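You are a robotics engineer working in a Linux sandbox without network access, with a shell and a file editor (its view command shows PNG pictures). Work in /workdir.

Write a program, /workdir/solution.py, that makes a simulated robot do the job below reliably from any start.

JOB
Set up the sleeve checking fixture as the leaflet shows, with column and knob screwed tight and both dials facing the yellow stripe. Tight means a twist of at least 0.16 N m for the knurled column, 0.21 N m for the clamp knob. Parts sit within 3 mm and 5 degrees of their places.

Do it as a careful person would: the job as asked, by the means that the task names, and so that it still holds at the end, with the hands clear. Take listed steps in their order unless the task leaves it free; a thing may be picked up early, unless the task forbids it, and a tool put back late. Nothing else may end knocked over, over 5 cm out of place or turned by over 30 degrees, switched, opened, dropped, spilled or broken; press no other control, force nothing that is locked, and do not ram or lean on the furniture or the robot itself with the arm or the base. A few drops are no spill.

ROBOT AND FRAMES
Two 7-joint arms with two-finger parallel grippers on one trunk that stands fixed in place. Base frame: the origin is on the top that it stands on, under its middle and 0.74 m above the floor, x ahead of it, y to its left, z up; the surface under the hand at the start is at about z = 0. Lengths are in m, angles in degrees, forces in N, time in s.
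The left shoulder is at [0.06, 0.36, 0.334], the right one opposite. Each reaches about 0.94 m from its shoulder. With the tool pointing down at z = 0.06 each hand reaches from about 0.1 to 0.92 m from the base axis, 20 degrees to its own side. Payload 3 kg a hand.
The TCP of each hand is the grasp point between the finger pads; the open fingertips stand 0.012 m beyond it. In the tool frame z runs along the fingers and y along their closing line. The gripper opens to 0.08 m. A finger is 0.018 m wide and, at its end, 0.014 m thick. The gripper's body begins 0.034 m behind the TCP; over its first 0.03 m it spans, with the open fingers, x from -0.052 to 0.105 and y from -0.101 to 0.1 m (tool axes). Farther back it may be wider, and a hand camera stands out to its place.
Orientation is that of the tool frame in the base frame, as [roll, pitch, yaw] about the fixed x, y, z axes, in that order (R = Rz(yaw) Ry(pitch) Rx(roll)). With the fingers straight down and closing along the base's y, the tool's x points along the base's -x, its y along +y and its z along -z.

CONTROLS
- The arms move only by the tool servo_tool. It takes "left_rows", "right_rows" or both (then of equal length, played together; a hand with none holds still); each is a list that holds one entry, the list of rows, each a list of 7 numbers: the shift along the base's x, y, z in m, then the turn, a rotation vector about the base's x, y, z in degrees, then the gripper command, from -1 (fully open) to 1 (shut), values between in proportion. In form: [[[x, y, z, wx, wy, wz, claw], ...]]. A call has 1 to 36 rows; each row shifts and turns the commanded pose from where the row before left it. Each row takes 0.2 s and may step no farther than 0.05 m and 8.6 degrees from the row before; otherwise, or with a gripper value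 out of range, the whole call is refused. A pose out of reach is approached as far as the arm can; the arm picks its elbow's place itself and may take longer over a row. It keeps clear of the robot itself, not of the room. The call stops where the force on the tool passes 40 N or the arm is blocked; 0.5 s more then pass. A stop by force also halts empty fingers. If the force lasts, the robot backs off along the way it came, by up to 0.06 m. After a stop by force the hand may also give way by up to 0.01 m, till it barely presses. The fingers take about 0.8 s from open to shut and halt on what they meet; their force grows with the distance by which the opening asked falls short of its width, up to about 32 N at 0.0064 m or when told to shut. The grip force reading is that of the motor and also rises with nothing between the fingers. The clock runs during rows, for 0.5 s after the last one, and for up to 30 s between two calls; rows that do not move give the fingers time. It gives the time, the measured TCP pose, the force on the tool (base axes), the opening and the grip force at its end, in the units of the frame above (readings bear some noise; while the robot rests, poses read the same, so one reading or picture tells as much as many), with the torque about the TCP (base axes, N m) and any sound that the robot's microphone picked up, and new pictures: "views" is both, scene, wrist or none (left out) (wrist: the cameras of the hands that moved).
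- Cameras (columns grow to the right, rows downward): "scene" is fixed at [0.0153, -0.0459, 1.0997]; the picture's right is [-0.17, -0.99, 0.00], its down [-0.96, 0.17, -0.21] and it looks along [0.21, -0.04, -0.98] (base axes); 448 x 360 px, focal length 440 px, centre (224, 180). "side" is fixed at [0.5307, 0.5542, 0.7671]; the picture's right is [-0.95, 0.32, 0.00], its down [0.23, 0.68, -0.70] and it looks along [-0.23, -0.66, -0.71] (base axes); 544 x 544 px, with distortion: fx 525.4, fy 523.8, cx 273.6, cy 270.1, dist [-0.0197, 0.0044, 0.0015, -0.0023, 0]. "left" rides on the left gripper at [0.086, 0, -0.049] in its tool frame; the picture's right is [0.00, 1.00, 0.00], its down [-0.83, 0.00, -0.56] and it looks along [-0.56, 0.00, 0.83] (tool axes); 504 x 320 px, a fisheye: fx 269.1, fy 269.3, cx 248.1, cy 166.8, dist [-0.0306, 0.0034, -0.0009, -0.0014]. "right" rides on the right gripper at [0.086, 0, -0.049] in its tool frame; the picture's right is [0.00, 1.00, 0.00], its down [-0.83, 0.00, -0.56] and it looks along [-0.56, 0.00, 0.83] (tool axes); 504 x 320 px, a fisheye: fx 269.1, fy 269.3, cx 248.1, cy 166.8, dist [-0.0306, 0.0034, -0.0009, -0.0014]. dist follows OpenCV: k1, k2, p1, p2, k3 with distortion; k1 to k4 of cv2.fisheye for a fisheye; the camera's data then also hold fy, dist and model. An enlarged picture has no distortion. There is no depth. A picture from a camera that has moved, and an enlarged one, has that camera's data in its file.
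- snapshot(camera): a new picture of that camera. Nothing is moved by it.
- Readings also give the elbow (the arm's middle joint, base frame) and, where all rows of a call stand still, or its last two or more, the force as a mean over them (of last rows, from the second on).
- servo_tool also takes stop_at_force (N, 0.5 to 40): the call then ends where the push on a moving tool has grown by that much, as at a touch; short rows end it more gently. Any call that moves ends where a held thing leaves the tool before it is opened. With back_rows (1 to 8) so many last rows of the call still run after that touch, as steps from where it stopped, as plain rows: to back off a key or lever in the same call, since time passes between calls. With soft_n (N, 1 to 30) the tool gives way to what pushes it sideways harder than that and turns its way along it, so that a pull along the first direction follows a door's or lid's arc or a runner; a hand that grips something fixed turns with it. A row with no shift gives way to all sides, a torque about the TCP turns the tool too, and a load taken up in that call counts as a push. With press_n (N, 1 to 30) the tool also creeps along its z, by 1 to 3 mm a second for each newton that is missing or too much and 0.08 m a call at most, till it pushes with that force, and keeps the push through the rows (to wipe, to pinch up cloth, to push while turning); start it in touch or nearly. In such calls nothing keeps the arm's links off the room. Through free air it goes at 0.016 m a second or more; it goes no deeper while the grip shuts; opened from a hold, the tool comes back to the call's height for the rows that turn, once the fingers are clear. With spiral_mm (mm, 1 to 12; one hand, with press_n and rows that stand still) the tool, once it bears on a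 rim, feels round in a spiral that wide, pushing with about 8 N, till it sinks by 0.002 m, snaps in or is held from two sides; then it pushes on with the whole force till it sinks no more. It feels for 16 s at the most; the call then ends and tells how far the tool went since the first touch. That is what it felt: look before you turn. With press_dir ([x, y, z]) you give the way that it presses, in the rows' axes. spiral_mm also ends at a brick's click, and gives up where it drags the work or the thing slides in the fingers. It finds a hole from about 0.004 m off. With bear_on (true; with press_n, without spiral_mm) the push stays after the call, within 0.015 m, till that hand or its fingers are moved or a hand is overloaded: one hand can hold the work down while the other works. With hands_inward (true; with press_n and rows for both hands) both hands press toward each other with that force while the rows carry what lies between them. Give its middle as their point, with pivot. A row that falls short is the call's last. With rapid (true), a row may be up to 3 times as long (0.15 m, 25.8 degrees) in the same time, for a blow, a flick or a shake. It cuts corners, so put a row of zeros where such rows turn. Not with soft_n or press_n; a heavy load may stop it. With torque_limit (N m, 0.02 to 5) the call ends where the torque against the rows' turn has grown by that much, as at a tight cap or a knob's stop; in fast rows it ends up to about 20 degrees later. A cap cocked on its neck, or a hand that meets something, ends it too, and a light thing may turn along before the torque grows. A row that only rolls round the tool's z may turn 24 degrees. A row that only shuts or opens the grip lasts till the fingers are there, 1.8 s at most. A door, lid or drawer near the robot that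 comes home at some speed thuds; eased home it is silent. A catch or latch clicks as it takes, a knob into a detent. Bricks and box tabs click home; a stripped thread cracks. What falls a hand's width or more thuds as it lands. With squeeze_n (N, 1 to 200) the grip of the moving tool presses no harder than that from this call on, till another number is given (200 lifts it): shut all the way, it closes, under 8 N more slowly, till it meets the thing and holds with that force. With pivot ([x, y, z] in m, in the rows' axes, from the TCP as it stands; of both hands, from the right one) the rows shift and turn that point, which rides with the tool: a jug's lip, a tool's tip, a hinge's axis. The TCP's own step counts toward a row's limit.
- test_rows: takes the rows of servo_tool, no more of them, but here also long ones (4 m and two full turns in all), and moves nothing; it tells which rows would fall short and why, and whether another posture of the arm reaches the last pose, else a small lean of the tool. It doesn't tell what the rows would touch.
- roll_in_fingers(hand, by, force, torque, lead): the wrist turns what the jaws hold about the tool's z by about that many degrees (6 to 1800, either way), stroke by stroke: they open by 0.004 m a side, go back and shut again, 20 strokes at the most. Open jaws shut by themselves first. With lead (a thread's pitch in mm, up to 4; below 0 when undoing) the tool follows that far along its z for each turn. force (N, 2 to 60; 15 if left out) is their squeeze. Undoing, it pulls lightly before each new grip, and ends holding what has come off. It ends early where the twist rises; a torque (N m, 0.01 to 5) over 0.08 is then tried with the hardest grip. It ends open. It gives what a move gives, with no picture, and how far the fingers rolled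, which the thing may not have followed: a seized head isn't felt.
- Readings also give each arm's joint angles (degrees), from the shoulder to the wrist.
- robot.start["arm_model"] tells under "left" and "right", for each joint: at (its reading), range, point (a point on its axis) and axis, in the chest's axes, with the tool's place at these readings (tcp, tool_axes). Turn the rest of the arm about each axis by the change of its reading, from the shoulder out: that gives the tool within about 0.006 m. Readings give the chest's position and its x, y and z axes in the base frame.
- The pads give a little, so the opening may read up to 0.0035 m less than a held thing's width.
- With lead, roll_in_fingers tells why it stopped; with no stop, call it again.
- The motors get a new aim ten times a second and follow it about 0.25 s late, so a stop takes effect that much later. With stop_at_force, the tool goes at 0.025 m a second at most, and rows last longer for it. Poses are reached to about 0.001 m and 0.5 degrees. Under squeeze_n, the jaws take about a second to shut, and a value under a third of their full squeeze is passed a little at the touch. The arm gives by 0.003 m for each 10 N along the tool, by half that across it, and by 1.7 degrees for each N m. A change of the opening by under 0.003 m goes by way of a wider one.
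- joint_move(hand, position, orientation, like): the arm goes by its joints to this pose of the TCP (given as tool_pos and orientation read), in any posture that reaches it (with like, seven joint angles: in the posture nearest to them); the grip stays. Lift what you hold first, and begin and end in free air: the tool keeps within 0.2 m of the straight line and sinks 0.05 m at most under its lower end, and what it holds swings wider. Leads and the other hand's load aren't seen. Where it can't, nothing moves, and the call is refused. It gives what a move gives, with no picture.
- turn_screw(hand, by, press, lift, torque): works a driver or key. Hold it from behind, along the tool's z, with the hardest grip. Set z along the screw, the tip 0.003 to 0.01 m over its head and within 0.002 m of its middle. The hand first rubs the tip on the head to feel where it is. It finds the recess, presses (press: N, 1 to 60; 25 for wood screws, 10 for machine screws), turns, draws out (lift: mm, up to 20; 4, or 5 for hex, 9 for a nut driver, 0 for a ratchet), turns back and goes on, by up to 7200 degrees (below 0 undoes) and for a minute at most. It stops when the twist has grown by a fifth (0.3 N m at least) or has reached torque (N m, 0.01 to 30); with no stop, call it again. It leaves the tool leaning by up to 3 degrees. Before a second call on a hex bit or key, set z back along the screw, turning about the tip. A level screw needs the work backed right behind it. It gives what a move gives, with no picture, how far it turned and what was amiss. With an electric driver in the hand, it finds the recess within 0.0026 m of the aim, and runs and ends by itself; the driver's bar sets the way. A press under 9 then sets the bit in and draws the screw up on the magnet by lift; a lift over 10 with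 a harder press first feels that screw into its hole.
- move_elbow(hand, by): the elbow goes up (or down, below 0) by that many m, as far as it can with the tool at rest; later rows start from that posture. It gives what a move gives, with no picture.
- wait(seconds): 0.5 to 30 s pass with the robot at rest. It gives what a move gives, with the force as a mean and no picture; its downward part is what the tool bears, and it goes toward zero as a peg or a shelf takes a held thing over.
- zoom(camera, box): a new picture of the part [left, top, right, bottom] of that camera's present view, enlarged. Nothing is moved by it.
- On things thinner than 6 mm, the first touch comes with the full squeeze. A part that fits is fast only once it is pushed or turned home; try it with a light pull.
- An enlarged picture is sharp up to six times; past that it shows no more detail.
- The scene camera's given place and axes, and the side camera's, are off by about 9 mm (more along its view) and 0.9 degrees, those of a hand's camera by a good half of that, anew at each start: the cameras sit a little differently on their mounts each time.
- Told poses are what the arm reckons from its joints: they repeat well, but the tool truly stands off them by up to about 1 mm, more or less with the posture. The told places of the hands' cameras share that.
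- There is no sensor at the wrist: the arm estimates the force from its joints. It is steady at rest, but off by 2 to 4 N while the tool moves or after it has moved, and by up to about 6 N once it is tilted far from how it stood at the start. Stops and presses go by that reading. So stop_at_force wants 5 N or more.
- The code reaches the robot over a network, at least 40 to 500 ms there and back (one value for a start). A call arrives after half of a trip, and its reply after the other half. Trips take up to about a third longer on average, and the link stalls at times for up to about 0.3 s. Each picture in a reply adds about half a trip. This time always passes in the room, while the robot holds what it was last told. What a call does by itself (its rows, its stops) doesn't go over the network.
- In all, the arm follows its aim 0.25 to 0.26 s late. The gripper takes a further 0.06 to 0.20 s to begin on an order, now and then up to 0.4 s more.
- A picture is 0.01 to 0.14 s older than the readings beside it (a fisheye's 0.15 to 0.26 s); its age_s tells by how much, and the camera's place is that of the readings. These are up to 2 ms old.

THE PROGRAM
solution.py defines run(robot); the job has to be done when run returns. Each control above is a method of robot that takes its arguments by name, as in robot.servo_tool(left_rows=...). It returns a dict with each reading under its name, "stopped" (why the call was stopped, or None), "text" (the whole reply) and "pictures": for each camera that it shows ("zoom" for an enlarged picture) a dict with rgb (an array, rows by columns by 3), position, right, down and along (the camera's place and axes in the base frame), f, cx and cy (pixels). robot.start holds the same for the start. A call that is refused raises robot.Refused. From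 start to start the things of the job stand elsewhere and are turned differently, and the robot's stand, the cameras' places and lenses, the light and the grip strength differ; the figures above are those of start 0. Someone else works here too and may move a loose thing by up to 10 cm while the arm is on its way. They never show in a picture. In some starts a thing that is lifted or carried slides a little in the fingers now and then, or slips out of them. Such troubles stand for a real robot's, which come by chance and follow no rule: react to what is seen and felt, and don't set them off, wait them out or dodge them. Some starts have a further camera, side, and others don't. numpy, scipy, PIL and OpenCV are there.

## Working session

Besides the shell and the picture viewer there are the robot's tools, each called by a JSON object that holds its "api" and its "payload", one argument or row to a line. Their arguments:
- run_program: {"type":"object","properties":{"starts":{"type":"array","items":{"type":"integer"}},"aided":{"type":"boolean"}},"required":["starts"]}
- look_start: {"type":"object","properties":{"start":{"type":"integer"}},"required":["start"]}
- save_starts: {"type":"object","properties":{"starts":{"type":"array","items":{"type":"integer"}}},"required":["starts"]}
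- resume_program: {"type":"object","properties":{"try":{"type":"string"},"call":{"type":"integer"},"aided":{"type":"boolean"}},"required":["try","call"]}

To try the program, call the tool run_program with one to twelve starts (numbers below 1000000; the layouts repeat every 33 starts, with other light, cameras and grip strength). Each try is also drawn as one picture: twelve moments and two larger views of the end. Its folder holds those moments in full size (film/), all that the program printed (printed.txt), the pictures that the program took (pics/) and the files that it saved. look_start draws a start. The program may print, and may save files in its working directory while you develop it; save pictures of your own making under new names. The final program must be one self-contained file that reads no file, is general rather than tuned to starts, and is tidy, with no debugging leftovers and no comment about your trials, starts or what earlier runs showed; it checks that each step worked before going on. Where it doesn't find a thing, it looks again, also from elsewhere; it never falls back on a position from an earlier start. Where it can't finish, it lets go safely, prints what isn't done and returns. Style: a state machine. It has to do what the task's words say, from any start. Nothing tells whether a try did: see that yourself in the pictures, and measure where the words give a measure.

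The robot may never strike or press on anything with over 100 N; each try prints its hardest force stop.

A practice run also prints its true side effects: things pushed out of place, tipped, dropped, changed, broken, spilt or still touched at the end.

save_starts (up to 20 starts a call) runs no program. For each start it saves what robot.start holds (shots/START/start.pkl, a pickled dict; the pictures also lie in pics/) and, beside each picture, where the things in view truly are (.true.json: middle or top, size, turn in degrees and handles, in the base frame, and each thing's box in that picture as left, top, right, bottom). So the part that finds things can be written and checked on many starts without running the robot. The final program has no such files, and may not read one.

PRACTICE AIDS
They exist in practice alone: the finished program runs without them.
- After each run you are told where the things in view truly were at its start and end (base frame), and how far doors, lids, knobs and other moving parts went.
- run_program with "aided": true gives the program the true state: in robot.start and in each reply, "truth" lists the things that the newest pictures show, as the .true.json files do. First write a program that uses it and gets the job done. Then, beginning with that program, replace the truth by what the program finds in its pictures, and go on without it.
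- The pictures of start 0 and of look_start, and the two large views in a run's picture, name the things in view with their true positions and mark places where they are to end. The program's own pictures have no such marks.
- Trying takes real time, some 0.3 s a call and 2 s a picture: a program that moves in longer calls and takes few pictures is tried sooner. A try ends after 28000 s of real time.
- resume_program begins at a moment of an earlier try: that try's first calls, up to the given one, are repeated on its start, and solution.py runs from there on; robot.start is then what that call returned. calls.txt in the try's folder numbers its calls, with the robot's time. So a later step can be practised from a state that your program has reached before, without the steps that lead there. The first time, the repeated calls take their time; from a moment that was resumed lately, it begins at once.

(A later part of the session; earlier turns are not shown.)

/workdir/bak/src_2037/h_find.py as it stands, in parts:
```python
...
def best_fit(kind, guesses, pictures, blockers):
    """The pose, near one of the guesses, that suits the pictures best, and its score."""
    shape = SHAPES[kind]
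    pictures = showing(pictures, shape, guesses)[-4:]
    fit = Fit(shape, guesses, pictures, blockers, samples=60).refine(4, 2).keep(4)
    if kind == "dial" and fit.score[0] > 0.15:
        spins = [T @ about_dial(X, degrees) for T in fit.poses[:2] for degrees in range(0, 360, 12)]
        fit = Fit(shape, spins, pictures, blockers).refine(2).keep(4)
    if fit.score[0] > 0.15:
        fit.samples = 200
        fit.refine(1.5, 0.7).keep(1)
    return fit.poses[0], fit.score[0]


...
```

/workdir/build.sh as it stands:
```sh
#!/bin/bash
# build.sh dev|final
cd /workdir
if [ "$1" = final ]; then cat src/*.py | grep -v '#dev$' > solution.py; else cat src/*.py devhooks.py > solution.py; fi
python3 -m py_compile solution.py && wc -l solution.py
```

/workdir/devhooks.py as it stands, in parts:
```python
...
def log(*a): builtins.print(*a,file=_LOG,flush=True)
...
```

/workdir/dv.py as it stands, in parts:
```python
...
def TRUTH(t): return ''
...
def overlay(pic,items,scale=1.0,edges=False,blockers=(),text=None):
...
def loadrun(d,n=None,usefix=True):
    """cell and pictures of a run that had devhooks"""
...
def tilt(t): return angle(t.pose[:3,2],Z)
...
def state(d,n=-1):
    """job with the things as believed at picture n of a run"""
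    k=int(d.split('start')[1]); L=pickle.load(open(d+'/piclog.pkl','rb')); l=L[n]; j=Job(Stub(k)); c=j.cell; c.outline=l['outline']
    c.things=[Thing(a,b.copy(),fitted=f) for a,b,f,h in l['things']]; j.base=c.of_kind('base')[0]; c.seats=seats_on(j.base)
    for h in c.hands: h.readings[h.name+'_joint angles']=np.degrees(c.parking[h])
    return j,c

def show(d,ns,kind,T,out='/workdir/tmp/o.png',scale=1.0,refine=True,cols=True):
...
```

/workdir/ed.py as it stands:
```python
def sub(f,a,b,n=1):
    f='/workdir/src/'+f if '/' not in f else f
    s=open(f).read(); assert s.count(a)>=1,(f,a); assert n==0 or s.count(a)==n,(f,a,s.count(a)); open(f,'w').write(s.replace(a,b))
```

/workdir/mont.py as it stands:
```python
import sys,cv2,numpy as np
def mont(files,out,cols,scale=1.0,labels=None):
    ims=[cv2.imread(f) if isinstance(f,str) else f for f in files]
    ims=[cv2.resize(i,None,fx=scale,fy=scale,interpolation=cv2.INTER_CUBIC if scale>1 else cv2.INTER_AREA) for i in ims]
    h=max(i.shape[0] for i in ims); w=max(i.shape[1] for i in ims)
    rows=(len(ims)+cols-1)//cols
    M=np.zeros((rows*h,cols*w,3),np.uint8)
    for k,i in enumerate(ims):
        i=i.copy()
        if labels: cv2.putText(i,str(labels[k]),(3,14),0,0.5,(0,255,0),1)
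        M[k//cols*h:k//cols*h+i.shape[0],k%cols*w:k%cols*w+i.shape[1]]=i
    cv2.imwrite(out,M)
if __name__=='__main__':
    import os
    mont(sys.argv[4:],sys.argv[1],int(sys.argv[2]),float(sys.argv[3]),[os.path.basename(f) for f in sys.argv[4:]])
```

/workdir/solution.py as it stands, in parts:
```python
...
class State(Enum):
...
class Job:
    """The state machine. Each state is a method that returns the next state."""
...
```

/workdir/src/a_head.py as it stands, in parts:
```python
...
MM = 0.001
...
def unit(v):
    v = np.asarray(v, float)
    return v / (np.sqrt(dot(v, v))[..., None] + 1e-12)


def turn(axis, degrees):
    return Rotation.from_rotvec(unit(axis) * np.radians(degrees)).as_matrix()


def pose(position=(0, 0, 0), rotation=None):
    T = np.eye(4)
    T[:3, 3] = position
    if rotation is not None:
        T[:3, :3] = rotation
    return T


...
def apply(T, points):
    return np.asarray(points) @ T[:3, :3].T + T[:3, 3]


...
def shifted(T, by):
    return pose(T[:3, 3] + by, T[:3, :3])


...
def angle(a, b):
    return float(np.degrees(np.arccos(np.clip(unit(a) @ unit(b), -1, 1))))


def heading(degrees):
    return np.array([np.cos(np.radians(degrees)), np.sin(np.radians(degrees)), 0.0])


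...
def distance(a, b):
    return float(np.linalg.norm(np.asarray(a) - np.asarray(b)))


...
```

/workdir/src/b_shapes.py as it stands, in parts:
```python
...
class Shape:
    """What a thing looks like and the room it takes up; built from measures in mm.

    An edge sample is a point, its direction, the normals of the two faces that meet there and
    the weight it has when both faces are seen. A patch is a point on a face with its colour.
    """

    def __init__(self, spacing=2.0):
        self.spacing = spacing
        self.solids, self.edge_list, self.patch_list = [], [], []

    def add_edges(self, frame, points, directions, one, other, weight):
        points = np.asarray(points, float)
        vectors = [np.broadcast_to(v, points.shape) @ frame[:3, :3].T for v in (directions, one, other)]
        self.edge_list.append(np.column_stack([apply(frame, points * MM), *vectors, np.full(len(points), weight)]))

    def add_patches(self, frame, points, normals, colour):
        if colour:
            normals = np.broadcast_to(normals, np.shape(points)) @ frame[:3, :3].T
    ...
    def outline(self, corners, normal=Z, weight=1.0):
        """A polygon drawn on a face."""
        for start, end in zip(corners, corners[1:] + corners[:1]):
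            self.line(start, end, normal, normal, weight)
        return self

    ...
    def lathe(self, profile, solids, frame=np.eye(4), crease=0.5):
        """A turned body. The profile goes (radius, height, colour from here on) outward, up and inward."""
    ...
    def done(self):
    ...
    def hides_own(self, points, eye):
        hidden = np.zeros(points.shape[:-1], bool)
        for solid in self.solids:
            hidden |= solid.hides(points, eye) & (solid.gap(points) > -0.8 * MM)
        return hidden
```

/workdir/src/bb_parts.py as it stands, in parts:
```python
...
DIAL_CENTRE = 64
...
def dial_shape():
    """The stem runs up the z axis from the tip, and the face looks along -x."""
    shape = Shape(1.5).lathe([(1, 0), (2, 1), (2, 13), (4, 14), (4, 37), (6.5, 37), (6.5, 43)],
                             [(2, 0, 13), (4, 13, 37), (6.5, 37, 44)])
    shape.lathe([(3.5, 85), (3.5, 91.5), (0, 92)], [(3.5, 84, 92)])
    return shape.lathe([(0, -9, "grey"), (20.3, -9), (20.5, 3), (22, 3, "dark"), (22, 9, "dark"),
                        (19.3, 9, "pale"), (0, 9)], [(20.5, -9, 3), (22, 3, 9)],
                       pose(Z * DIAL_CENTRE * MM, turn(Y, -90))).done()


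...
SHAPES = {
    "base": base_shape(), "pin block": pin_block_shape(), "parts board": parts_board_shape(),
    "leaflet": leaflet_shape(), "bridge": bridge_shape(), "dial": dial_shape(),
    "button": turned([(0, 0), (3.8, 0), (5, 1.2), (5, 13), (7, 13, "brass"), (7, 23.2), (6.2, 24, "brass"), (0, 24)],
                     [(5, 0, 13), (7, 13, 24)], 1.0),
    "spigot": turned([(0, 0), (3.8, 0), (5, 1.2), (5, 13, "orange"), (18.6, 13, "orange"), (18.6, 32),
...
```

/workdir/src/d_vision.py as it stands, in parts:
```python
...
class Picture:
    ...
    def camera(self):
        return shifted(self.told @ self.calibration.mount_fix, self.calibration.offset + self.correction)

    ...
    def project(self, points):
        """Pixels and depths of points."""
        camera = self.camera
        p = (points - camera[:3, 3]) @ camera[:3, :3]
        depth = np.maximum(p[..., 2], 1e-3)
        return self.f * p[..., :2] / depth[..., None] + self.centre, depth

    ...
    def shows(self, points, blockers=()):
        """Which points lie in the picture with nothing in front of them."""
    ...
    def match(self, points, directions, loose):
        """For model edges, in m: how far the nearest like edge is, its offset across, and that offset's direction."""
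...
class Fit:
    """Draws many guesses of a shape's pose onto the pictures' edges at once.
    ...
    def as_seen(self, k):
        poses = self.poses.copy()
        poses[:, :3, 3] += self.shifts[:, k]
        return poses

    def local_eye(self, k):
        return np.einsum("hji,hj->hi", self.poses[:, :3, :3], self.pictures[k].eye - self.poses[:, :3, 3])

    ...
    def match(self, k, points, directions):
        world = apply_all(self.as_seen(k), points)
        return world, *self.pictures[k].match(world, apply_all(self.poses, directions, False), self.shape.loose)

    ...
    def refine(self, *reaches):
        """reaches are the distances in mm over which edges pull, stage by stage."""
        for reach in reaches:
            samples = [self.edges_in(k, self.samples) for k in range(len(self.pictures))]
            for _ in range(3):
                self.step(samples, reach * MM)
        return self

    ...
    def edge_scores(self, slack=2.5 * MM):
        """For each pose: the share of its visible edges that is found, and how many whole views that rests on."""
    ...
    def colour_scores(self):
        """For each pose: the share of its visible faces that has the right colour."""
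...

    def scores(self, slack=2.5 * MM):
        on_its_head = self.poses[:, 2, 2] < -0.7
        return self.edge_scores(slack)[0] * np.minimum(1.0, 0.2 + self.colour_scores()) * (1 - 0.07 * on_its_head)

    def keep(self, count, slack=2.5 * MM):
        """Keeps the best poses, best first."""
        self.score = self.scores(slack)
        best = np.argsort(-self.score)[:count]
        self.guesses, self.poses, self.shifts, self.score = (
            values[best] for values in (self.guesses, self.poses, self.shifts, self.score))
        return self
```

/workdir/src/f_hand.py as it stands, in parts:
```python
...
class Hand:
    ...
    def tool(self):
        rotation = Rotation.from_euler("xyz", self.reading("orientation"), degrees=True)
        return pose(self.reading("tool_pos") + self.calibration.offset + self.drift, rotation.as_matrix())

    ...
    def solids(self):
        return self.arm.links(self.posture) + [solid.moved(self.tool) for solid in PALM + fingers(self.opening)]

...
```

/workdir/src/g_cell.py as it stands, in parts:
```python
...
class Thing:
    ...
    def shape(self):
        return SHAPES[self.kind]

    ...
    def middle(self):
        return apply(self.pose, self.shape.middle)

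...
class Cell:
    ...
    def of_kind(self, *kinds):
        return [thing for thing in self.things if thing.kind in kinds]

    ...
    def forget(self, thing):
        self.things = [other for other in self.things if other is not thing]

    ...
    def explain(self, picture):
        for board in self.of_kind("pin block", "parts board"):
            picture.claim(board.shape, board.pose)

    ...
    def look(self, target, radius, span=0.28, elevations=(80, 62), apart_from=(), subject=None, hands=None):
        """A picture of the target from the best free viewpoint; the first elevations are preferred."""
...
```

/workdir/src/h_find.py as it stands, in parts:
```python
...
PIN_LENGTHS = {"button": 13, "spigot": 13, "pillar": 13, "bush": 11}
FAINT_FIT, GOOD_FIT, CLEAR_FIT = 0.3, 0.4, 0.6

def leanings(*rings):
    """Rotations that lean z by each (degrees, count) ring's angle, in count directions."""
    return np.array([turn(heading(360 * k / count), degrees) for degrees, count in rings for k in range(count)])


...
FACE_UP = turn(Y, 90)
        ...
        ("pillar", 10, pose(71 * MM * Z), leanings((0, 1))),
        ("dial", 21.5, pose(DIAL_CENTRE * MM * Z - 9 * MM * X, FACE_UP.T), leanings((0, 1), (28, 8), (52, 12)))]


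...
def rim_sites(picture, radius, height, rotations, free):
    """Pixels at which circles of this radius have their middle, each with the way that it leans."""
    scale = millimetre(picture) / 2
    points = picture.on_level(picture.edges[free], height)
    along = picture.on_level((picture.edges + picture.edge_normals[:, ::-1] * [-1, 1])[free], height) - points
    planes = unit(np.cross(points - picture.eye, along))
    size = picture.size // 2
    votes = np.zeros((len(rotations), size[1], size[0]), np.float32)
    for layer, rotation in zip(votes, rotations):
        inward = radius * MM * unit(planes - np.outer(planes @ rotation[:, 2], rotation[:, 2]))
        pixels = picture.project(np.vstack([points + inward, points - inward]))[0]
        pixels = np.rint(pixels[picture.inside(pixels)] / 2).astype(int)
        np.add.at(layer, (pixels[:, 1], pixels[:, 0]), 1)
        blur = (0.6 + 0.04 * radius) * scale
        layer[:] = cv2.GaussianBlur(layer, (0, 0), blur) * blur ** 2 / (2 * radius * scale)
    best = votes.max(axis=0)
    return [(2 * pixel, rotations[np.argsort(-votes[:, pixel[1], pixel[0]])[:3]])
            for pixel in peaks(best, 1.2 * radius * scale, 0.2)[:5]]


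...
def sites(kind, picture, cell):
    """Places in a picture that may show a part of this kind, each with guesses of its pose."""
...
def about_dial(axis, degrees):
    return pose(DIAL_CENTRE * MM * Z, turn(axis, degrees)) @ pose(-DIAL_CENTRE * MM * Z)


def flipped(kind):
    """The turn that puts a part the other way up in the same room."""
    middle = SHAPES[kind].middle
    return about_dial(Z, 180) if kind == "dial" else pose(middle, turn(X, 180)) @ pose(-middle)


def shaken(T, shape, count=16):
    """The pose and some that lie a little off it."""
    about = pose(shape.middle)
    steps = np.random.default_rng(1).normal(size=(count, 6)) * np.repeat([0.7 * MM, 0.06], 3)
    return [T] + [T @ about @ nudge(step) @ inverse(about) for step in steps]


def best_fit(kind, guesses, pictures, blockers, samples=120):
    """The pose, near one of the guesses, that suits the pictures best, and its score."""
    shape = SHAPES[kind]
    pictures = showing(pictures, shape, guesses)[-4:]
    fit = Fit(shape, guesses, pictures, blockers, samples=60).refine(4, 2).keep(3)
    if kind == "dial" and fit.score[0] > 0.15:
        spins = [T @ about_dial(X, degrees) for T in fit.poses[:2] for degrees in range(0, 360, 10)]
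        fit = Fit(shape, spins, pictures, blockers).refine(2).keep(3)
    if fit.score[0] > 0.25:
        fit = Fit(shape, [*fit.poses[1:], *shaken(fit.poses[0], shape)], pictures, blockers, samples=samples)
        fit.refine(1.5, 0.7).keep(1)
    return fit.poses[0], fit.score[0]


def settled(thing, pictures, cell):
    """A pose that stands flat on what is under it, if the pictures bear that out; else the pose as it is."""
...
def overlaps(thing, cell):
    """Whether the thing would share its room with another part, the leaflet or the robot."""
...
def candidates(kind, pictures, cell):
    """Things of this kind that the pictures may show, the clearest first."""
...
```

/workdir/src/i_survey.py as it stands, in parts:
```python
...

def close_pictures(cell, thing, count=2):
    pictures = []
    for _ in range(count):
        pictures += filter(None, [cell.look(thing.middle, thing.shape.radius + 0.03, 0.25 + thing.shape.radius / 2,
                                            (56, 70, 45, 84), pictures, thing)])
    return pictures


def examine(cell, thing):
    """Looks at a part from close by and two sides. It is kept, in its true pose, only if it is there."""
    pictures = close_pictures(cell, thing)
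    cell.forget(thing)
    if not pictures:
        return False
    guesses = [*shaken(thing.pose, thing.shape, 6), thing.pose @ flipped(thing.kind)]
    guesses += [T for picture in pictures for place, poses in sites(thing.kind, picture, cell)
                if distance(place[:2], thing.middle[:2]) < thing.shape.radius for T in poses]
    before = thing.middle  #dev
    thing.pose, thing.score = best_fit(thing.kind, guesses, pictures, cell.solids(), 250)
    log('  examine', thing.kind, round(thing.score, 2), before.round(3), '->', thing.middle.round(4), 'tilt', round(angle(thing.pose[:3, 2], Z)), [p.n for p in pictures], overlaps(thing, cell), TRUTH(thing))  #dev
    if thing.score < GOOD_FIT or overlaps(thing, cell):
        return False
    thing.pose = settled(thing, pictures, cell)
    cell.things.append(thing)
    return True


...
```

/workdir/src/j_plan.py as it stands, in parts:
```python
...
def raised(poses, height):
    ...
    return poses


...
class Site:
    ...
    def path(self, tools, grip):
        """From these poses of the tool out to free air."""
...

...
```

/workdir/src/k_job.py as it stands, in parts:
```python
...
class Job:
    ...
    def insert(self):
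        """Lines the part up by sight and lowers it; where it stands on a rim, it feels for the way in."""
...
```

View /workdir/tmp/o.png

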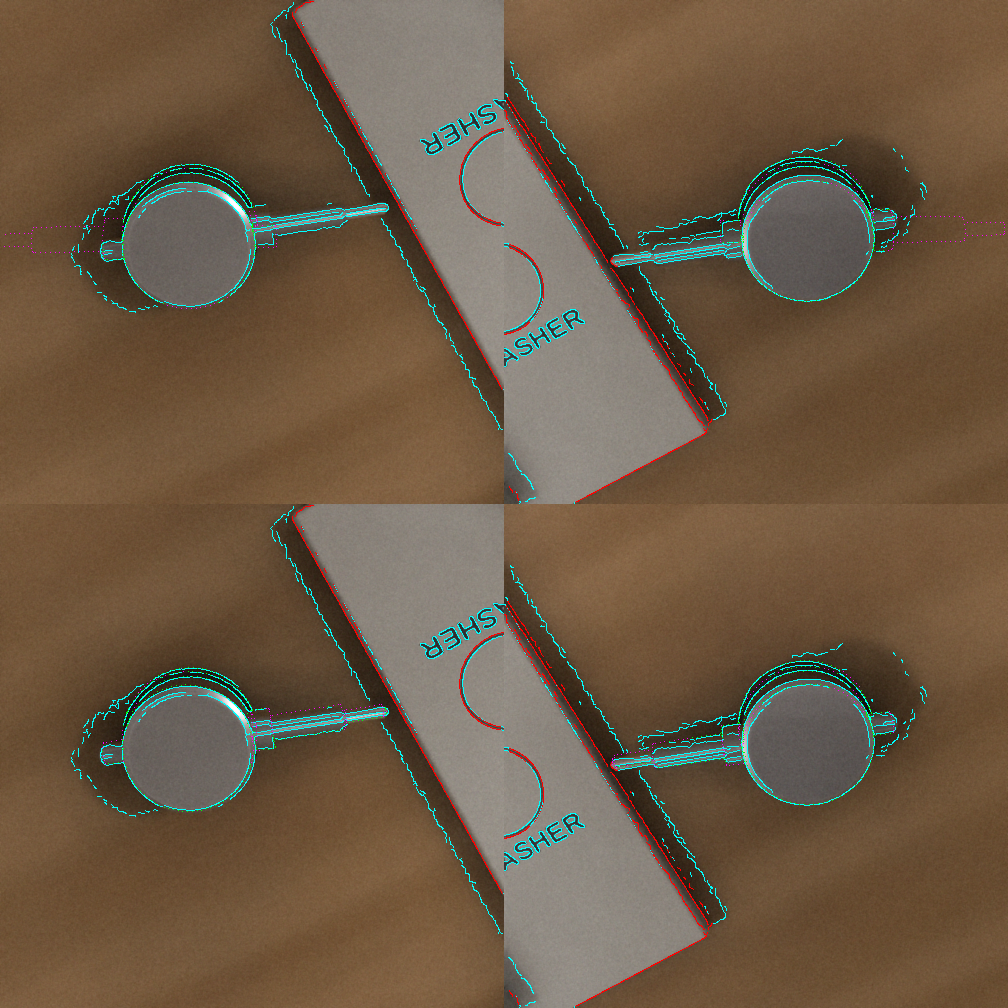

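```bash
cd /workdir; cat > tmp/a.py <<'E'
import sys; sys.path.insert(0,'/workdir')
from dv import *
d='runs/021_start12'
L=pickle.load(open(d+'/piclog.pkl','rb'))
j,c=state(d,156); D=[t for t in c.of_kind('dial') if t.fitted][0]
ns=[154,191,192,152]
c,pics=loadrun(d,sorted(ns)); ims=[]
for p in pics:
    T=D.pose if p.n!=152 else p.tool@L[153]['hold']
    f=Fit(SHAPES['dial'],shaken(T,SHAPES['dial']),[p],[],spread=(2,2,2,3,3,15),samples=400).refine(2,1,.5).keep(1)
    im=overlay(p,[(SHAPES['dial'],f.as_seen(0)[0])],2.0)
    u=p.project(apply(T,[0,0,0.055]))[0]*2; s=p.f*2/distance(p.eye,D.middle)*0.05
    M=np.array([[250/s,0,250-u[0]*250/s],[0,250/s,250-u[1]*250/s]])
    ims.append(cv2.warpAffine(im,M,(500,500),flags=cv2.INTER_CUBIC)); print(p.n,f.score)
cv2.imwrite('tmp/o.png',np.vstack([np.hstack(ims[:2]),np.hstack(ims[2:])]))
E
timeout 300 python3 tmp/a.py
```

```text
152 [0.64191517]
154 [0.31937823]
191 [0.66571964]
192 [0.54250577]
```

View /workdir/tmp/o.png

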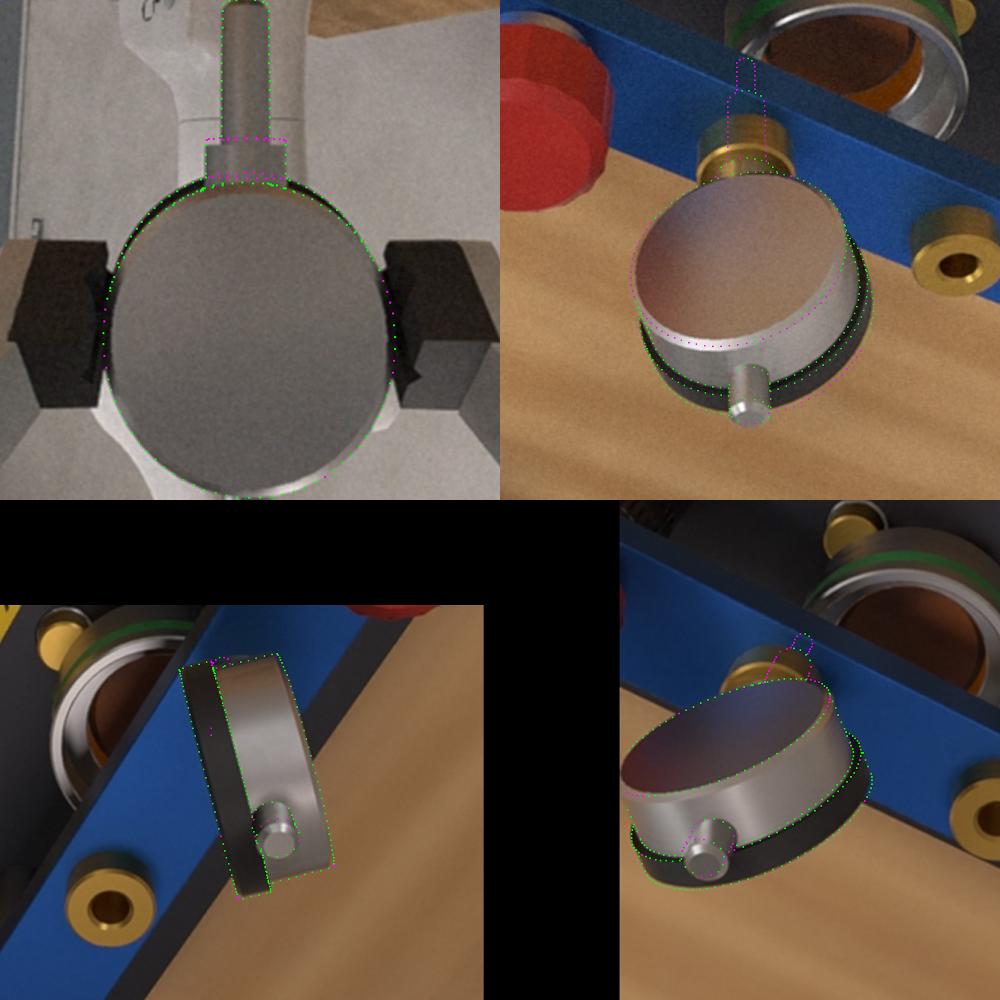

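```bash
cd /workdir; python3 - <<'E'
from ed import sub
sub('bb_parts.py','''[(0, -9, "grey"), (20.3, -9), (20.5, 3), (22, 3, "dark"), (22, 9, "dark"),
                        (19.3, 9, "pale"), (0, 9)], [(20.5, -9, 3), (22, 3, 9)],
                       pose(Z * DIAL_CENTRE * MM, turn(Y, -90))).done()''','''[(0, -9, "grey"), (19.5, -9), (20.5, -8), (20.5, 3), (22, 3, "dark"), (22, 9, "dark"),
                        (19.3, 9, "pale"), (0, 9)], [(20.5, -9, 3), (22, 3, 9)],
                       pose(Z * DIAL_CENTRE * MM, turn(Y, -90)), 0.3).done()''')
E
cat > tmp/a.py <<'E'
import sys; sys.path.insert(0,'/workdir')
from dv import *
d='runs/021_start12'
j,c=state(d,53); A=c.of_kind('dial')[0].pose
j,c=state(d,151); B=c.of_kind('dial')[0].pose
f,p=show(d,[51,52],'dial',A,'tmp/a.png',cols=False)
f,p=show(d,[51,52],'dial',B,'tmp/b.png',cols=False)
f,p=show(d,[51,52],'dial',raised(B,0.0025),'tmp/b.png',cols=False)
f,p=show(d,[149,150],'dial',raised(B,0.0025),'tmp/a.png',cols=False)
cv2.imwrite('tmp/o.png',np.vstack([cv2.imread('tmp/a.png'),cv2.imread('tmp/b.png')]))
E
timeout 300 python3 tmp/a.py
```

```text
dial edge (array([0.50725956]), array([1.95571616])) colour [1.] [ 0.2612 -0.5732  0.009 ] tilt 90
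dial edge (array([0.525061]), array([2.])) colour [1.] [ 0.2762 -0.5404  0.0079] tilt 89
dial edge (array([0.52692438]), array([2.])) colour [1.] [ 0.2762 -0.5403  0.0081] tilt 89
dial edge (array([0.53452503]), array([1.80108955])) colour [1.] [ 0.2759 -0.5405  0.008 ] tilt 89
```

```bash
cd /workdir; cat > tmp/a.py <<'E'
import sys; sys.path.insert(0,'/workdir')
from dv import *
d='runs/021_start12'
j,c=state(d,151); B=c.of_kind('dial')[0].pose
f,pics=show(d,[51,52],'dial',raised(B,0.0025),'tmp/b.png',cols=False)
ims=[]
for k,p in enumerate(pics):
    im=overlay(p,[(SHAPES['dial'],f.as_seen(k)[0])],3.5,edges=True); u=(p.project(apply(B,[0,0,0.046]))[0]*3.5).astype(int)
    ims.append(im[u[1]-280:u[1]+280,u[0]-560:u[0]+560])
cv2.imwrite('tmp/o.png',np.vstack(ims)); print(f.shifts*1e3)
E
timeout 300 python3 tmp/a.py
```

```text
dial edge (array([0.52692438]), array([2.])) colour [1.] [ 0.2762 -0.5403  0.0081] tilt 89
[[[-0.01050761 -0.24386824 -0.00484633]
  [ 0.01868323  0.25995178 -0.0230609 ]]]
```

View /workdir/tmp/o.png

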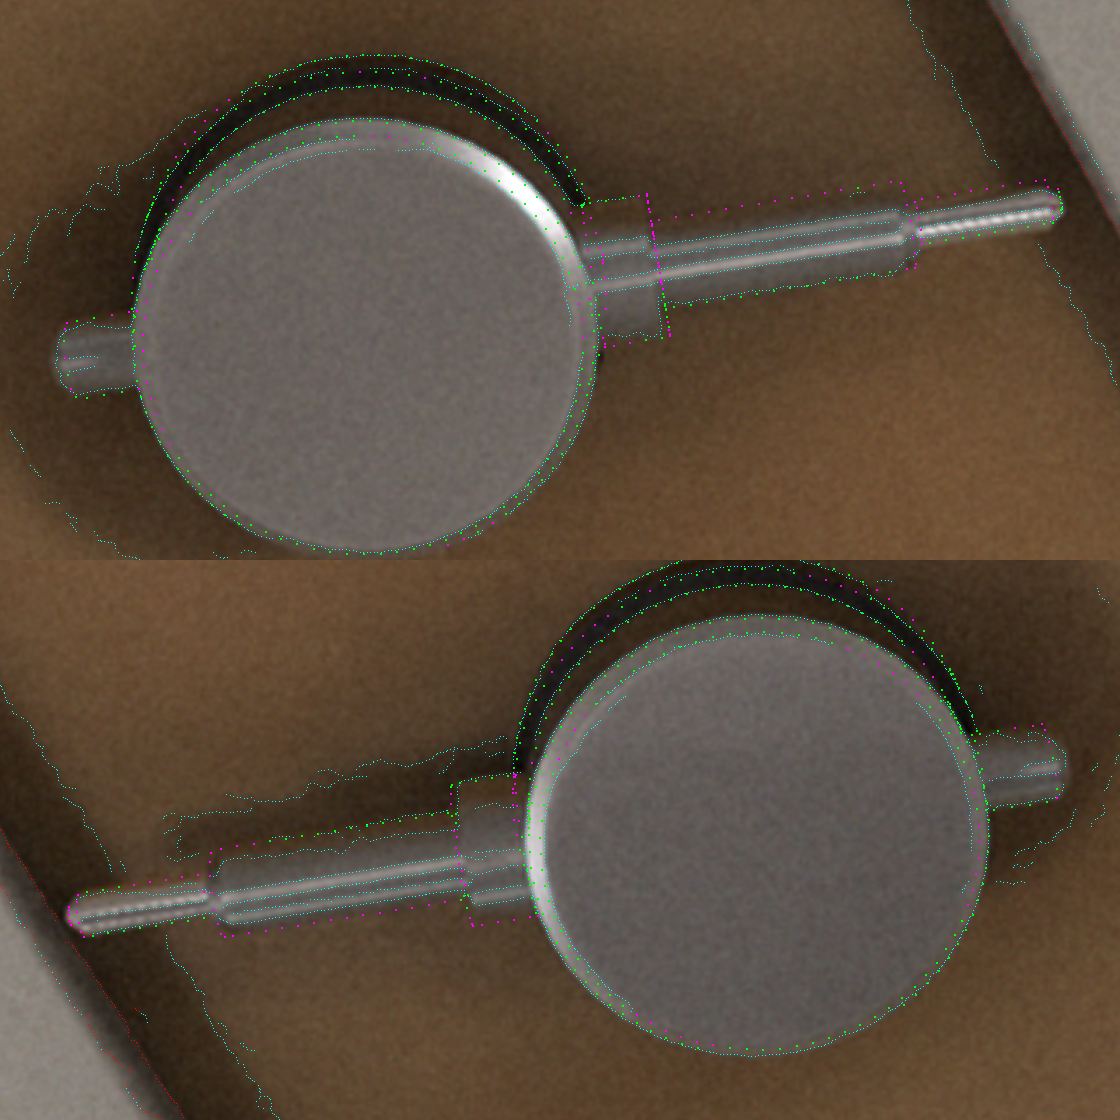

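```bash
cd /workdir; python3 - <<'E'
from ed import sub
sub('b_shapes.py','''    the weight it has when both faces are seen. A patch is a point on a face with its colour.
    """

    def __init__(self, spacing=2.0):
        self.spacing = spacing
''','''    the weight it has when both faces are seen. A patch is a point on a face with its colour.
    The spine is a stretch of the z axis inside a shiny rod, which shows glints rather than an outline.
    """

    def __init__(self, spacing=2.0, spine=()):
        self.spacing, self.spine = spacing, np.outer(spine, MM * Z)
''')
sub('bb_parts.py','''    shape = Shape(1.5).lathe([(1, 0), (2, 1), (2, 13), (4, 14), (4, 37), (6.5, 37), (6.5, 43)],
                             [(2, 0, 13), (4, 13, 37), (6.5, 37, 44)])''','''    shape = Shape(1.5, range(2, 37, 2))
    shape.lathe([(1, 0), (2, 1), (2, 13), (4, 14), (4, 37), (6.5, 37), (6.5, 43)],
                [(2, 0, 13), (4, 13, 37), (6.5, 37, 44)])''')
sub('d_vision.py','''    def scores(self, slack=2.5 * MM):
        on_its_head = self.poses[:, 2, 2] < -0.7
        return self.edge_scores(slack)[0] * np.minimum(1.0, 0.2 + self.colour_scores()) * (1 - 0.07 * on_its_head)
''','''    def spine_scores(self):
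        """For each pose: the share of its visible spine along which some edge runs."""
        found, seen = np.ones((2, len(self.poses)))
        points = np.tile(self.shape.spine, (len(self.poses), 1, 1))
        for k, picture in enumerate(self.pictures if points.size else ()):
            world, away, _, _ = self.match(k, points, np.broadcast_to(Z, points.shape))
            shown = picture.shows(world, self.blockers) & ~self.shape.hides_own(points, self.local_eye(k)[:, None])
            found += (shown & (away < 2.5 * MM)).sum(axis=1)
            seen += shown.sum(axis=1)
        return found / seen

    def scores(self, slack=2.5 * MM):
        on_its_head = self.poses[:, 2, 2] < -0.7
        return (self.edge_scores(slack)[0] * np.minimum(1.0, 0.2 + self.colour_scores())
                * (0.7 + 0.3 * self.spine_scores()) * (1 - 0.07 * on_its_head))
''')
sub('h_find.py','''    """Rotations that lean z by each (degrees, count) ring's angle, in count directions."""
    return np.array([turn(heading(360 * k / count), degrees) for degrees, count in rings for k in range(count)])''','''    """Rotations that lean z by each (degrees, count) ring's angle, in count directions, and keep x level."""
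    return np.array([turn(Z, 360 * k / count) @ turn(X, degrees) for degrees, count in rings for k in range(count)])''')
sub('h_find.py','''leanings((0, 1), (28, 8), (52, 12)))]''','''
         leanings((0, 1), (28, 8), (52, 12), (72, 18), (90, 20)))]''')
sub('h_find.py','''FACE_UP.T), \n''','''FACE_UP.T),\n''')
E
cat > tmp/a.py <<'E'
import sys; sys.path.insert(0,'/workdir')
from dv import *
d='runs/021_start12'
j,c=state(d,53); A=c.of_kind('dial')[0].pose
j,c=state(d,151); B=c.of_kind('dial')[0].pose
for T in (A,B):
    f,p=show(d,[51,52],'dial',T,'tmp/a.png',cols=False); print(f.spine_scores(),f.score)
j,c=state(d,40); 
for t in c.of_kind('dial'): c.forget(t)
for ns in ([16],[160],[198],[210],[202,203]):
    cc,pics=loadrun(d,ns)
    if ns==[16]:
        L=pickle.load(open(d+'/piclog.pkl','rb'))
        for h in cc.hands:
            l=[l for l in L if l['hand']==h.name][-1]; h.calibration.mount_fix=l['fix']; h.calibration.offset=l['offset']
    for p in pics: c.explain(p)
    t=time.time(); r=candidates('dial',pics,c); print(ns,round(time.time()-t,1),[(x.middle.round(3).tolist(),round(x.score,2),round(tilt(x))) for x in r])
    print('   ',[(pl.round(3).tolist()) for p in pics for pl,g in sites('dial',p,c)])
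E
timeout 300 python3 tmp/a.py
```

```text
dial edge (array([0.50725956]), array([1.95571616])) colour [1.] [ 0.2612 -0.5732  0.009 ] tilt 90
[0.14285714] [0.37682139]
dial edge (array([0.525061]), array([2.])) colour [1.] [ 0.2762 -0.5404  0.0079] tilt 89
[1.] [0.525061]
[16] 0.5 [([0.255, -0.564, 0.017], np.float64(0.61), 112), ([0.413, -0.464, 0.027], np.float64(0.35), 67)]
    [[0.273, -0.55, 0.026], [0.355, -0.454, 0.026], [0.326, -0.364, 0.026], [0.298, -0.456, 0.026], [0.415, -0.483, 0.026]]
[160] 0.1 []
    [[0.36, -0.459, 0.026]]
[198] 0.4 [([0.425, -0.498, 0.03], np.float64(0.47), 90)]
    [[0.348, -0.457, 0.026], [0.415, -0.485, 0.026]]
[210] 0.2 []
    [[0.359, -0.453, 0.026]]
[202, 203] 0.7 [([0.412, -0.473, 0.011], np.float64(0.32), 28)]
    [[0.414, -0.477, 0.026], [0.36, -0.471, 0.026], [0.423, -0.475, 0.026]]
```

```bash
cd /workdir; cat > tmp/a.py <<'E'
import sys; sys.path.insert(0,'/workdir')
from dv import *
d='runs/021_start12'
j,c=state(d,40); 
for t in c.of_kind('dial'): c.forget(t)
ims=[]
for ns in ([16],[198],[202,203]):
    cc,pics=loadrun(d,ns)
    L=pickle.load(open(d+'/piclog.pkl','rb'))
    for h in cc.hands:
        l=[l for l in L if l['hand']==h.name][-1]; h.calibration.mount_fix=l['fix']; h.calibration.offset=l['offset']
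    for p in pics: c.explain(p)
    r=[x for x in candidates('dial',pics,c) if x.middle[0]>0.38][0]
    for p in pics:
        im=overlay(p,[(SHAPES['dial'],r.pose)],2.0,edges=True,blockers=c.solids())
        u=p.project(np.array([0.412,-0.47,0.024]))[0]*2; s=p.f*2/distance(p.eye,r.middle)*0.06
        M=np.array([[250/s,0,250-u[0]*250/s],[0,250/s,250-u[1]*250/s]])
        ims.append(cv2.warpAffine(im,M,(500,500),flags=cv2.INTER_CUBIC))
cv2.imwrite('tmp/o.png',np.vstack([np.hstack(ims[:2]),np.hstack(ims[2:])]))
E
timeout 300 python3 tmp/a.py
```

```text
Traceback (most recent call last):
  File "/workdir/tmp/a.py", line 13, in <module>
    r=[x for x in candidates('dial',pics,c) if x.middle[0]>0.38][0]
      ~~~~~~~~~~~~~~~~~~~~~~~~~~~~~~~~~~~~~~~~~~~~~~~~~~~~~~~~~~^^^
IndexError: list index out of range
```

View /workdir/tmp/o.png

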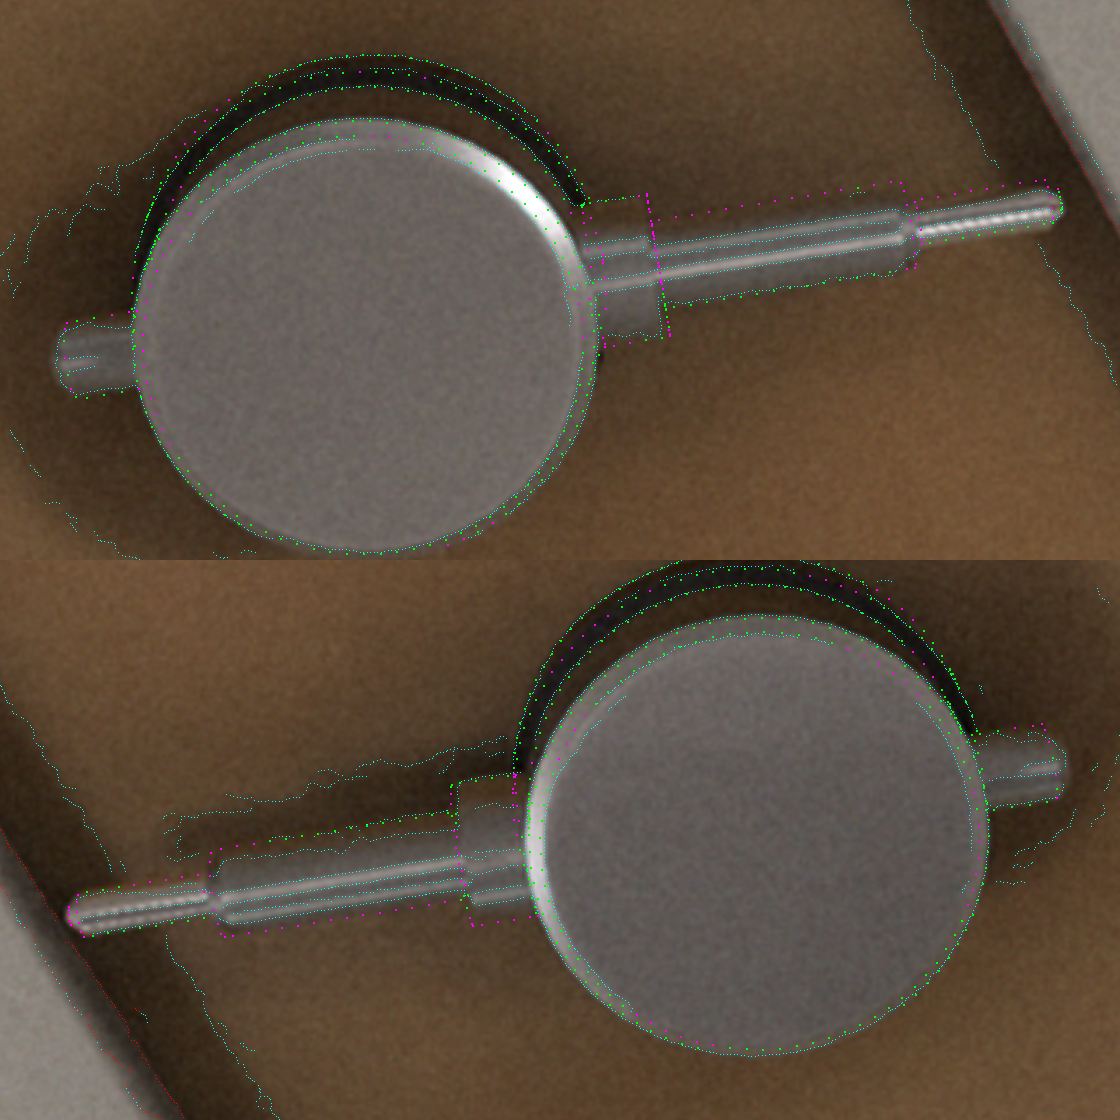

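```bash
cd /workdir; cat > tmp/a.py <<'E'
import sys; sys.path.insert(0,'/workdir')
from dv import *
d='runs/021_start12'
j,c=state(d,40); 
for t in c.of_kind('dial'): c.forget(t)
ims=[]
for ns in ([16],[198],[202],[203]):
    cc,pics=loadrun(d,ns)
    L=pickle.load(open(d+'/piclog.pkl','rb'))
    for h in cc.hands:
        l=[l for l in L if l['hand']==h.name][-1]; h.calibration.mount_fix=l['fix']; h.calibration.offset=l['offset']
    for p in pics: c.explain(p)
    r=[best_fit('dial',g,pics,c.solids()) for pl,g in sites('dial',pics[0],c) if pl[0]>0.39]
    print(ns,[round(s,2) for T,s in r])
    for p in pics:
        im=overlay(p,[(SHAPES['dial'],max(r,key=lambda v:v[1])[0])] if r else [],2.0,edges=True,blockers=c.solids())
        u=p.project(np.array([0.412,-0.47,0.024]))[0]*2; s=p.f*2/distance(p.eye,[0.412,-0.47,0.024])*0.06
        M=np.array([[250/s,0,250-u[0]*250/s],[0,250/s,250-u[1]*250/s]])
        ims.append(cv2.warpAffine(im,M,(500,500),flags=cv2.INTER_CUBIC))
cv2.imwrite('tmp/o.png',np.vstack([np.hstack(ims[:2]),np.hstack(ims[2:])]))
E
timeout 300 python3 tmp/a.py
```

```text
[16] [np.float64(0.39)]
[198] [np.float64(0.47)]
[202] [np.float64(0.32)]
[203] [np.float64(0.21)]
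```

View /workdir/tmp/o.png

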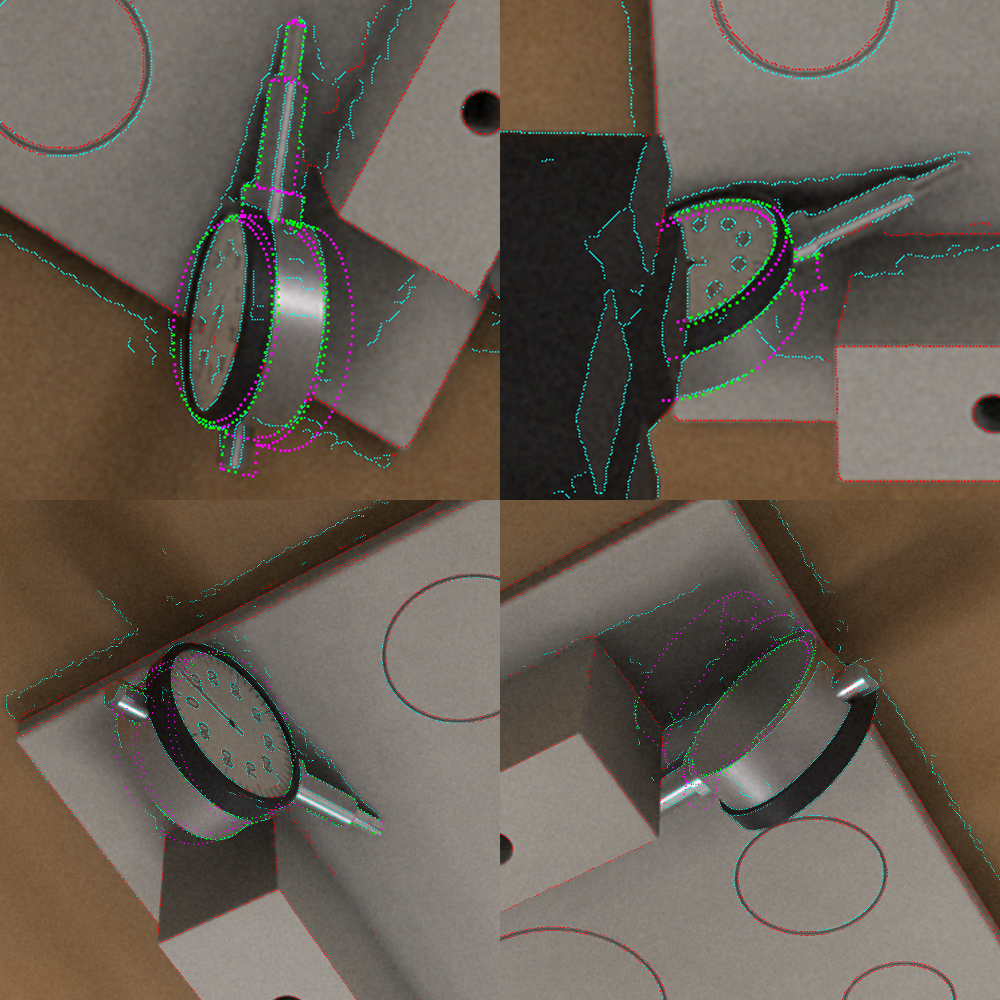

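```bash
cd /workdir; python3 - <<'E'
from ed import sub
sub('h_find.py','''    return [(2 * pixel, rotations[np.argsort(-votes[:, pixel[1], pixel[0]])[:3]])''','''    return [(2 * pixel, rotations[np.argsort(-votes[:, pixel[1], pixel[0]])[:2 + len(rotations) // 3]])''')
sub('h_find.py','''    fit = Fit(shape, guesses, pictures, blockers, samples=60).refine(4, 2).keep(3)
    if kind == "dial" and fit.score[0] > 0.15:
        spins = [T @ about_dial(X, degrees) for T in fit.poses[:2] for degrees in range(0, 360, 10)]
        fit = Fit(shape, spins, pictures, blockers).refine(2).keep(3)
    if fit.score[0] > 0.25:
        fit = Fit(shape, [*fit.poses[1:], *shaken(fit.poses[0], shape)], pictures, blockers, samples=samples)
        fit.refine(1.5, 0.7).keep(1)
''','''    fit = Fit(shape, guesses, pictures, blockers, samples=60).refine(4, 2).keep(4)
    if kind == "dial" and fit.score[0] > 0.12:
        spins = [T @ about_dial(X, degrees) for T in fit.poses for degrees in range(0, 360, 10)]
        fit = Fit(shape, spins, pictures, blockers, samples=90).refine(2).keep(4)
    if fit.score[0] > 0.22:
        guesses = [*fit.poses[1:], *shaken(fit.poses[0], shape)]
        guesses += [fit.poses[0] @ flipped(kind), *(fit.poses[0] @ pose(k * 6 * MM * X) for k in (-2, -1, 1, 2))]
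        fit = Fit(shape, guesses, pictures, blockers, samples=samples).refine(1.5, 0.7).keep(1)
''')
E
sed -i 's/^    print(ns,\[round/    print(ns,[(apply(T,SHAPES["dial"].middle).round(3),round(angle(T[:3,2],Z))) for T,s in r],[round/' tmp/a.py; time timeout 300 python3 tmp/a.py
```

```text
[16] [(array([ 0.42 , -0.485,  0.006]), 10)] [np.float64(0.62)]
[198] [(array([ 0.407, -0.466,  0.022]), 68)] [np.float64(0.34)]
[202] [(array([ 0.42 , -0.46 ,  0.008]), 50)] [np.float64(0.39)]
[203] [(array([ 0.411, -0.464,  0.02 ]), 67)] [np.float64(0.54)]
real	0m4.922s
user	0m5.405s
sys	0m0.185s
```

```bash
cd /workdir; python3 - <<'E'
from ed import sub
sub('d_vision.py','''        on_its_head = self.poses[:, 2, 2] < -0.7
        return (self.edge_scores(slack)[0] * np.minimum(1.0, 0.2 + self.colour_scores())
                * (0.7 + 0.3 * self.spine_scores()) * (1 - 0.07 * on_its_head))
''','''        """How well the pictures bear out each pose; one upside down or sunk into the table is less likely."""
        on_its_head = self.poses[:, 2, 2] < -0.7
        lowest = (self.poses[:, 2, :3] @ self.shape.points[:200].T).min(axis=1) + self.poses[:, 2, 3]
        return (self.edge_scores(slack)[0] * np.minimum(1.0, 0.2 + self.colour_scores())
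                * (0.7 + 0.3 * self.spine_scores()) * (1 - 0.07 * on_its_head)
                * np.interp(lowest, [-25 * MM, -8 * MM], [0.5, 1.0]))
''')
sub('i_survey.py','''def close_pictures(cell, thing, count=2):
    pictures = []
    for _ in range(count):
        pictures += filter(None, [cell.look(thing.middle, thing.shape.radius + 0.03, 0.25 + thing.shape.radius / 2,
                                            (56, 70, 45, 84), pictures, thing)])
    return pictures


def examine(cell, thing):
    """Looks at a part from close by and two sides. It is kept, in its true pose, only if it is there."""
    pictures = close_pictures(cell, thing)
    cell.forget(thing)
    if not pictures:
        return False
    guesses = [*shaken(thing.pose, thing.shape, 6), thing.pose @ flipped(thing.kind)]
    guesses += [T for picture in pictures for place, poses in sites(thing.kind, picture, cell)
                if distance(place[:2], thing.middle[:2]) < thing.shape.radius for T in poses]
    before = thing.middle  #dev
    thing.pose, thing.score = best_fit(thing.kind, guesses, pictures, cell.solids(), 250)
    log('  examine', thing.kind, round(thing.score, 2), before.round(3), '->', thing.middle.round(4), 'tilt', round(angle(thing.pose[:3, 2], Z)), [p.n for p in pictures], overlaps(thing, cell), TRUTH(thing))  #dev
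    if thing.score < GOOD_FIT or overlaps(thing, cell):
        return False
    thing.pose = settled(thing, pictures, cell)
    cell.things.append(thing)
    return True
''','''def guesses_from(picture, thing, cell):
    """Poses near the thing's believed place that one picture suggests, at several distances from the camera."""
    for place, poses in sites(thing.kind, picture, cell):
        if distance(place[:2], thing.middle[:2]) < max(thing.shape.radius, 0.025):
            T = best_fit(thing.kind, poses, [picture], cell.solids())[0]
            ray = unit(apply(T, thing.shape.middle) - picture.eye)
            yield from (*poses, *(shifted(T, depth * MM * ray) for depth in range(-15, 16, 5)))


def examine(cell, thing):
    """Looks at a part from close by and from two sides or more. It is kept, in its true pose, only if it is there."""
    shape, pictures, best = thing.shape, [], (thing.pose, 0.0, [])
    guesses = [*shaken(thing.pose, shape, 6), thing.pose @ flipped(thing.kind)]
    before = thing.middle  #dev
    while len(pictures) < 2 or (len(pictures) < 4 and 0.8 * FAINT_FIT < best[1] < FAIR_FIT):
        cell.things += [] if thing in cell.things else [thing]
        picture = cell.look(thing.middle, shape.radius + 0.035, 0.25 + shape.radius / 2, (56, 70, 45, 84), pictures,
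                            thing)
        cell.forget(thing)
        if picture is None:
            break
        guesses += guesses_from(picture, thing, cell)
        for pair in ((other, picture) for other in pictures):
            best = max(best, (*best_fit(thing.kind, guesses, pair, cell.solids(), 250), pair), key=lambda fit: fit[1])
        pictures.append(picture)
    thing.pose, thing.score, pair = best
    log('  examine', thing.kind, round(thing.score, 2), before.round(3), '->', thing.middle.round(4), 'tilt', round(angle(thing.pose[:3, 2], Z)), [p.n for p in pictures], [p.n for p in pair], overlaps(thing, cell), TRUTH(thing))  #dev
    if thing.score < GOOD_FIT or overlaps(thing, cell):
        return False
    thing.pose = settled(thing, pair, cell)
    cell.things.append(thing)
    return True
''')
sub('h_find.py','FAINT_FIT, GOOD_FIT, CLEAR_FIT = 0.3, 0.4, 0.6','FAINT_FIT, GOOD_FIT, FAIR_FIT, CLEAR_FIT = 0.3, 0.4, 0.48, 0.6')
E
cat >> tmp/a.py <<'E'
cc,pics=loadrun(d,[202,203])
for p in pics: c.explain(p)
th=Thing('dial',pose([0.42,-0.463,0.011],FACE_UP)@pose(-SHAPES['dial'].middle))
g=[T for p in pics for T in guesses_from(p,th,c)]
T,s=best_fit('dial',g,pics,c.solids(),250); print(apply(T,SHAPES['dial'].middle).round(4),angle(T[:3,2],Z),s)
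E
time timeout 300 python3 tmp/a.py
```

```text
[16] [(array([ 0.414, -0.465,  0.02 ]), 75)] [np.float64(0.57)]
[198] [(array([ 0.424, -0.499,  0.03 ]), 91)] [np.float64(0.46)]
[202] [(array([ 0.416, -0.459,  0.017]), 73)] [np.float64(0.36)]
[203] [(array([ 0.41 , -0.463,  0.019]), 68)] [np.float64(0.56)]
[ 0.4125 -0.4633  0.0223] 70.6008838793504 0.550744423919434
real	0m5.921s
user	0m6.944s
sys	0m0.192s
```

```bash
cd /workdir; python3 - <<'E'
from ed import sub
sub('i_survey.py','''        cell.things += [] if thing in cell.things else [thing]
        picture = cell.look(thing.middle, shape.radius + 0.035, 0.25 + shape.radius / 2, (56, 70, 45, 84), pictures,
                            thing)
        cell.forget(thing)
''','''        picture = cell.look(thing.middle, shape.radius + 0.035, 0.25 + shape.radius / 2, (56, 70, 45, 84), pictures)
''')
sub('i_survey.py','''    before = thing.middle  #dev
''','''    before = thing.middle  #dev
    cell.forget(thing)
''')
E
cat >> devhooks.py <<'E'
_sv=Job.survey
def _survey(s):
    r=_sv(s); pickle.dump(([(t.kind,t.pose) for t in s.cell.things],s.cell.outline),open('things.pkl','wb')); return r
Job.survey=_survey
E
./build.sh dev; cat >> solution.py <<'E'
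Job.choose=lambda s: State.DONE
E
```

```text
2419 solution.py
```

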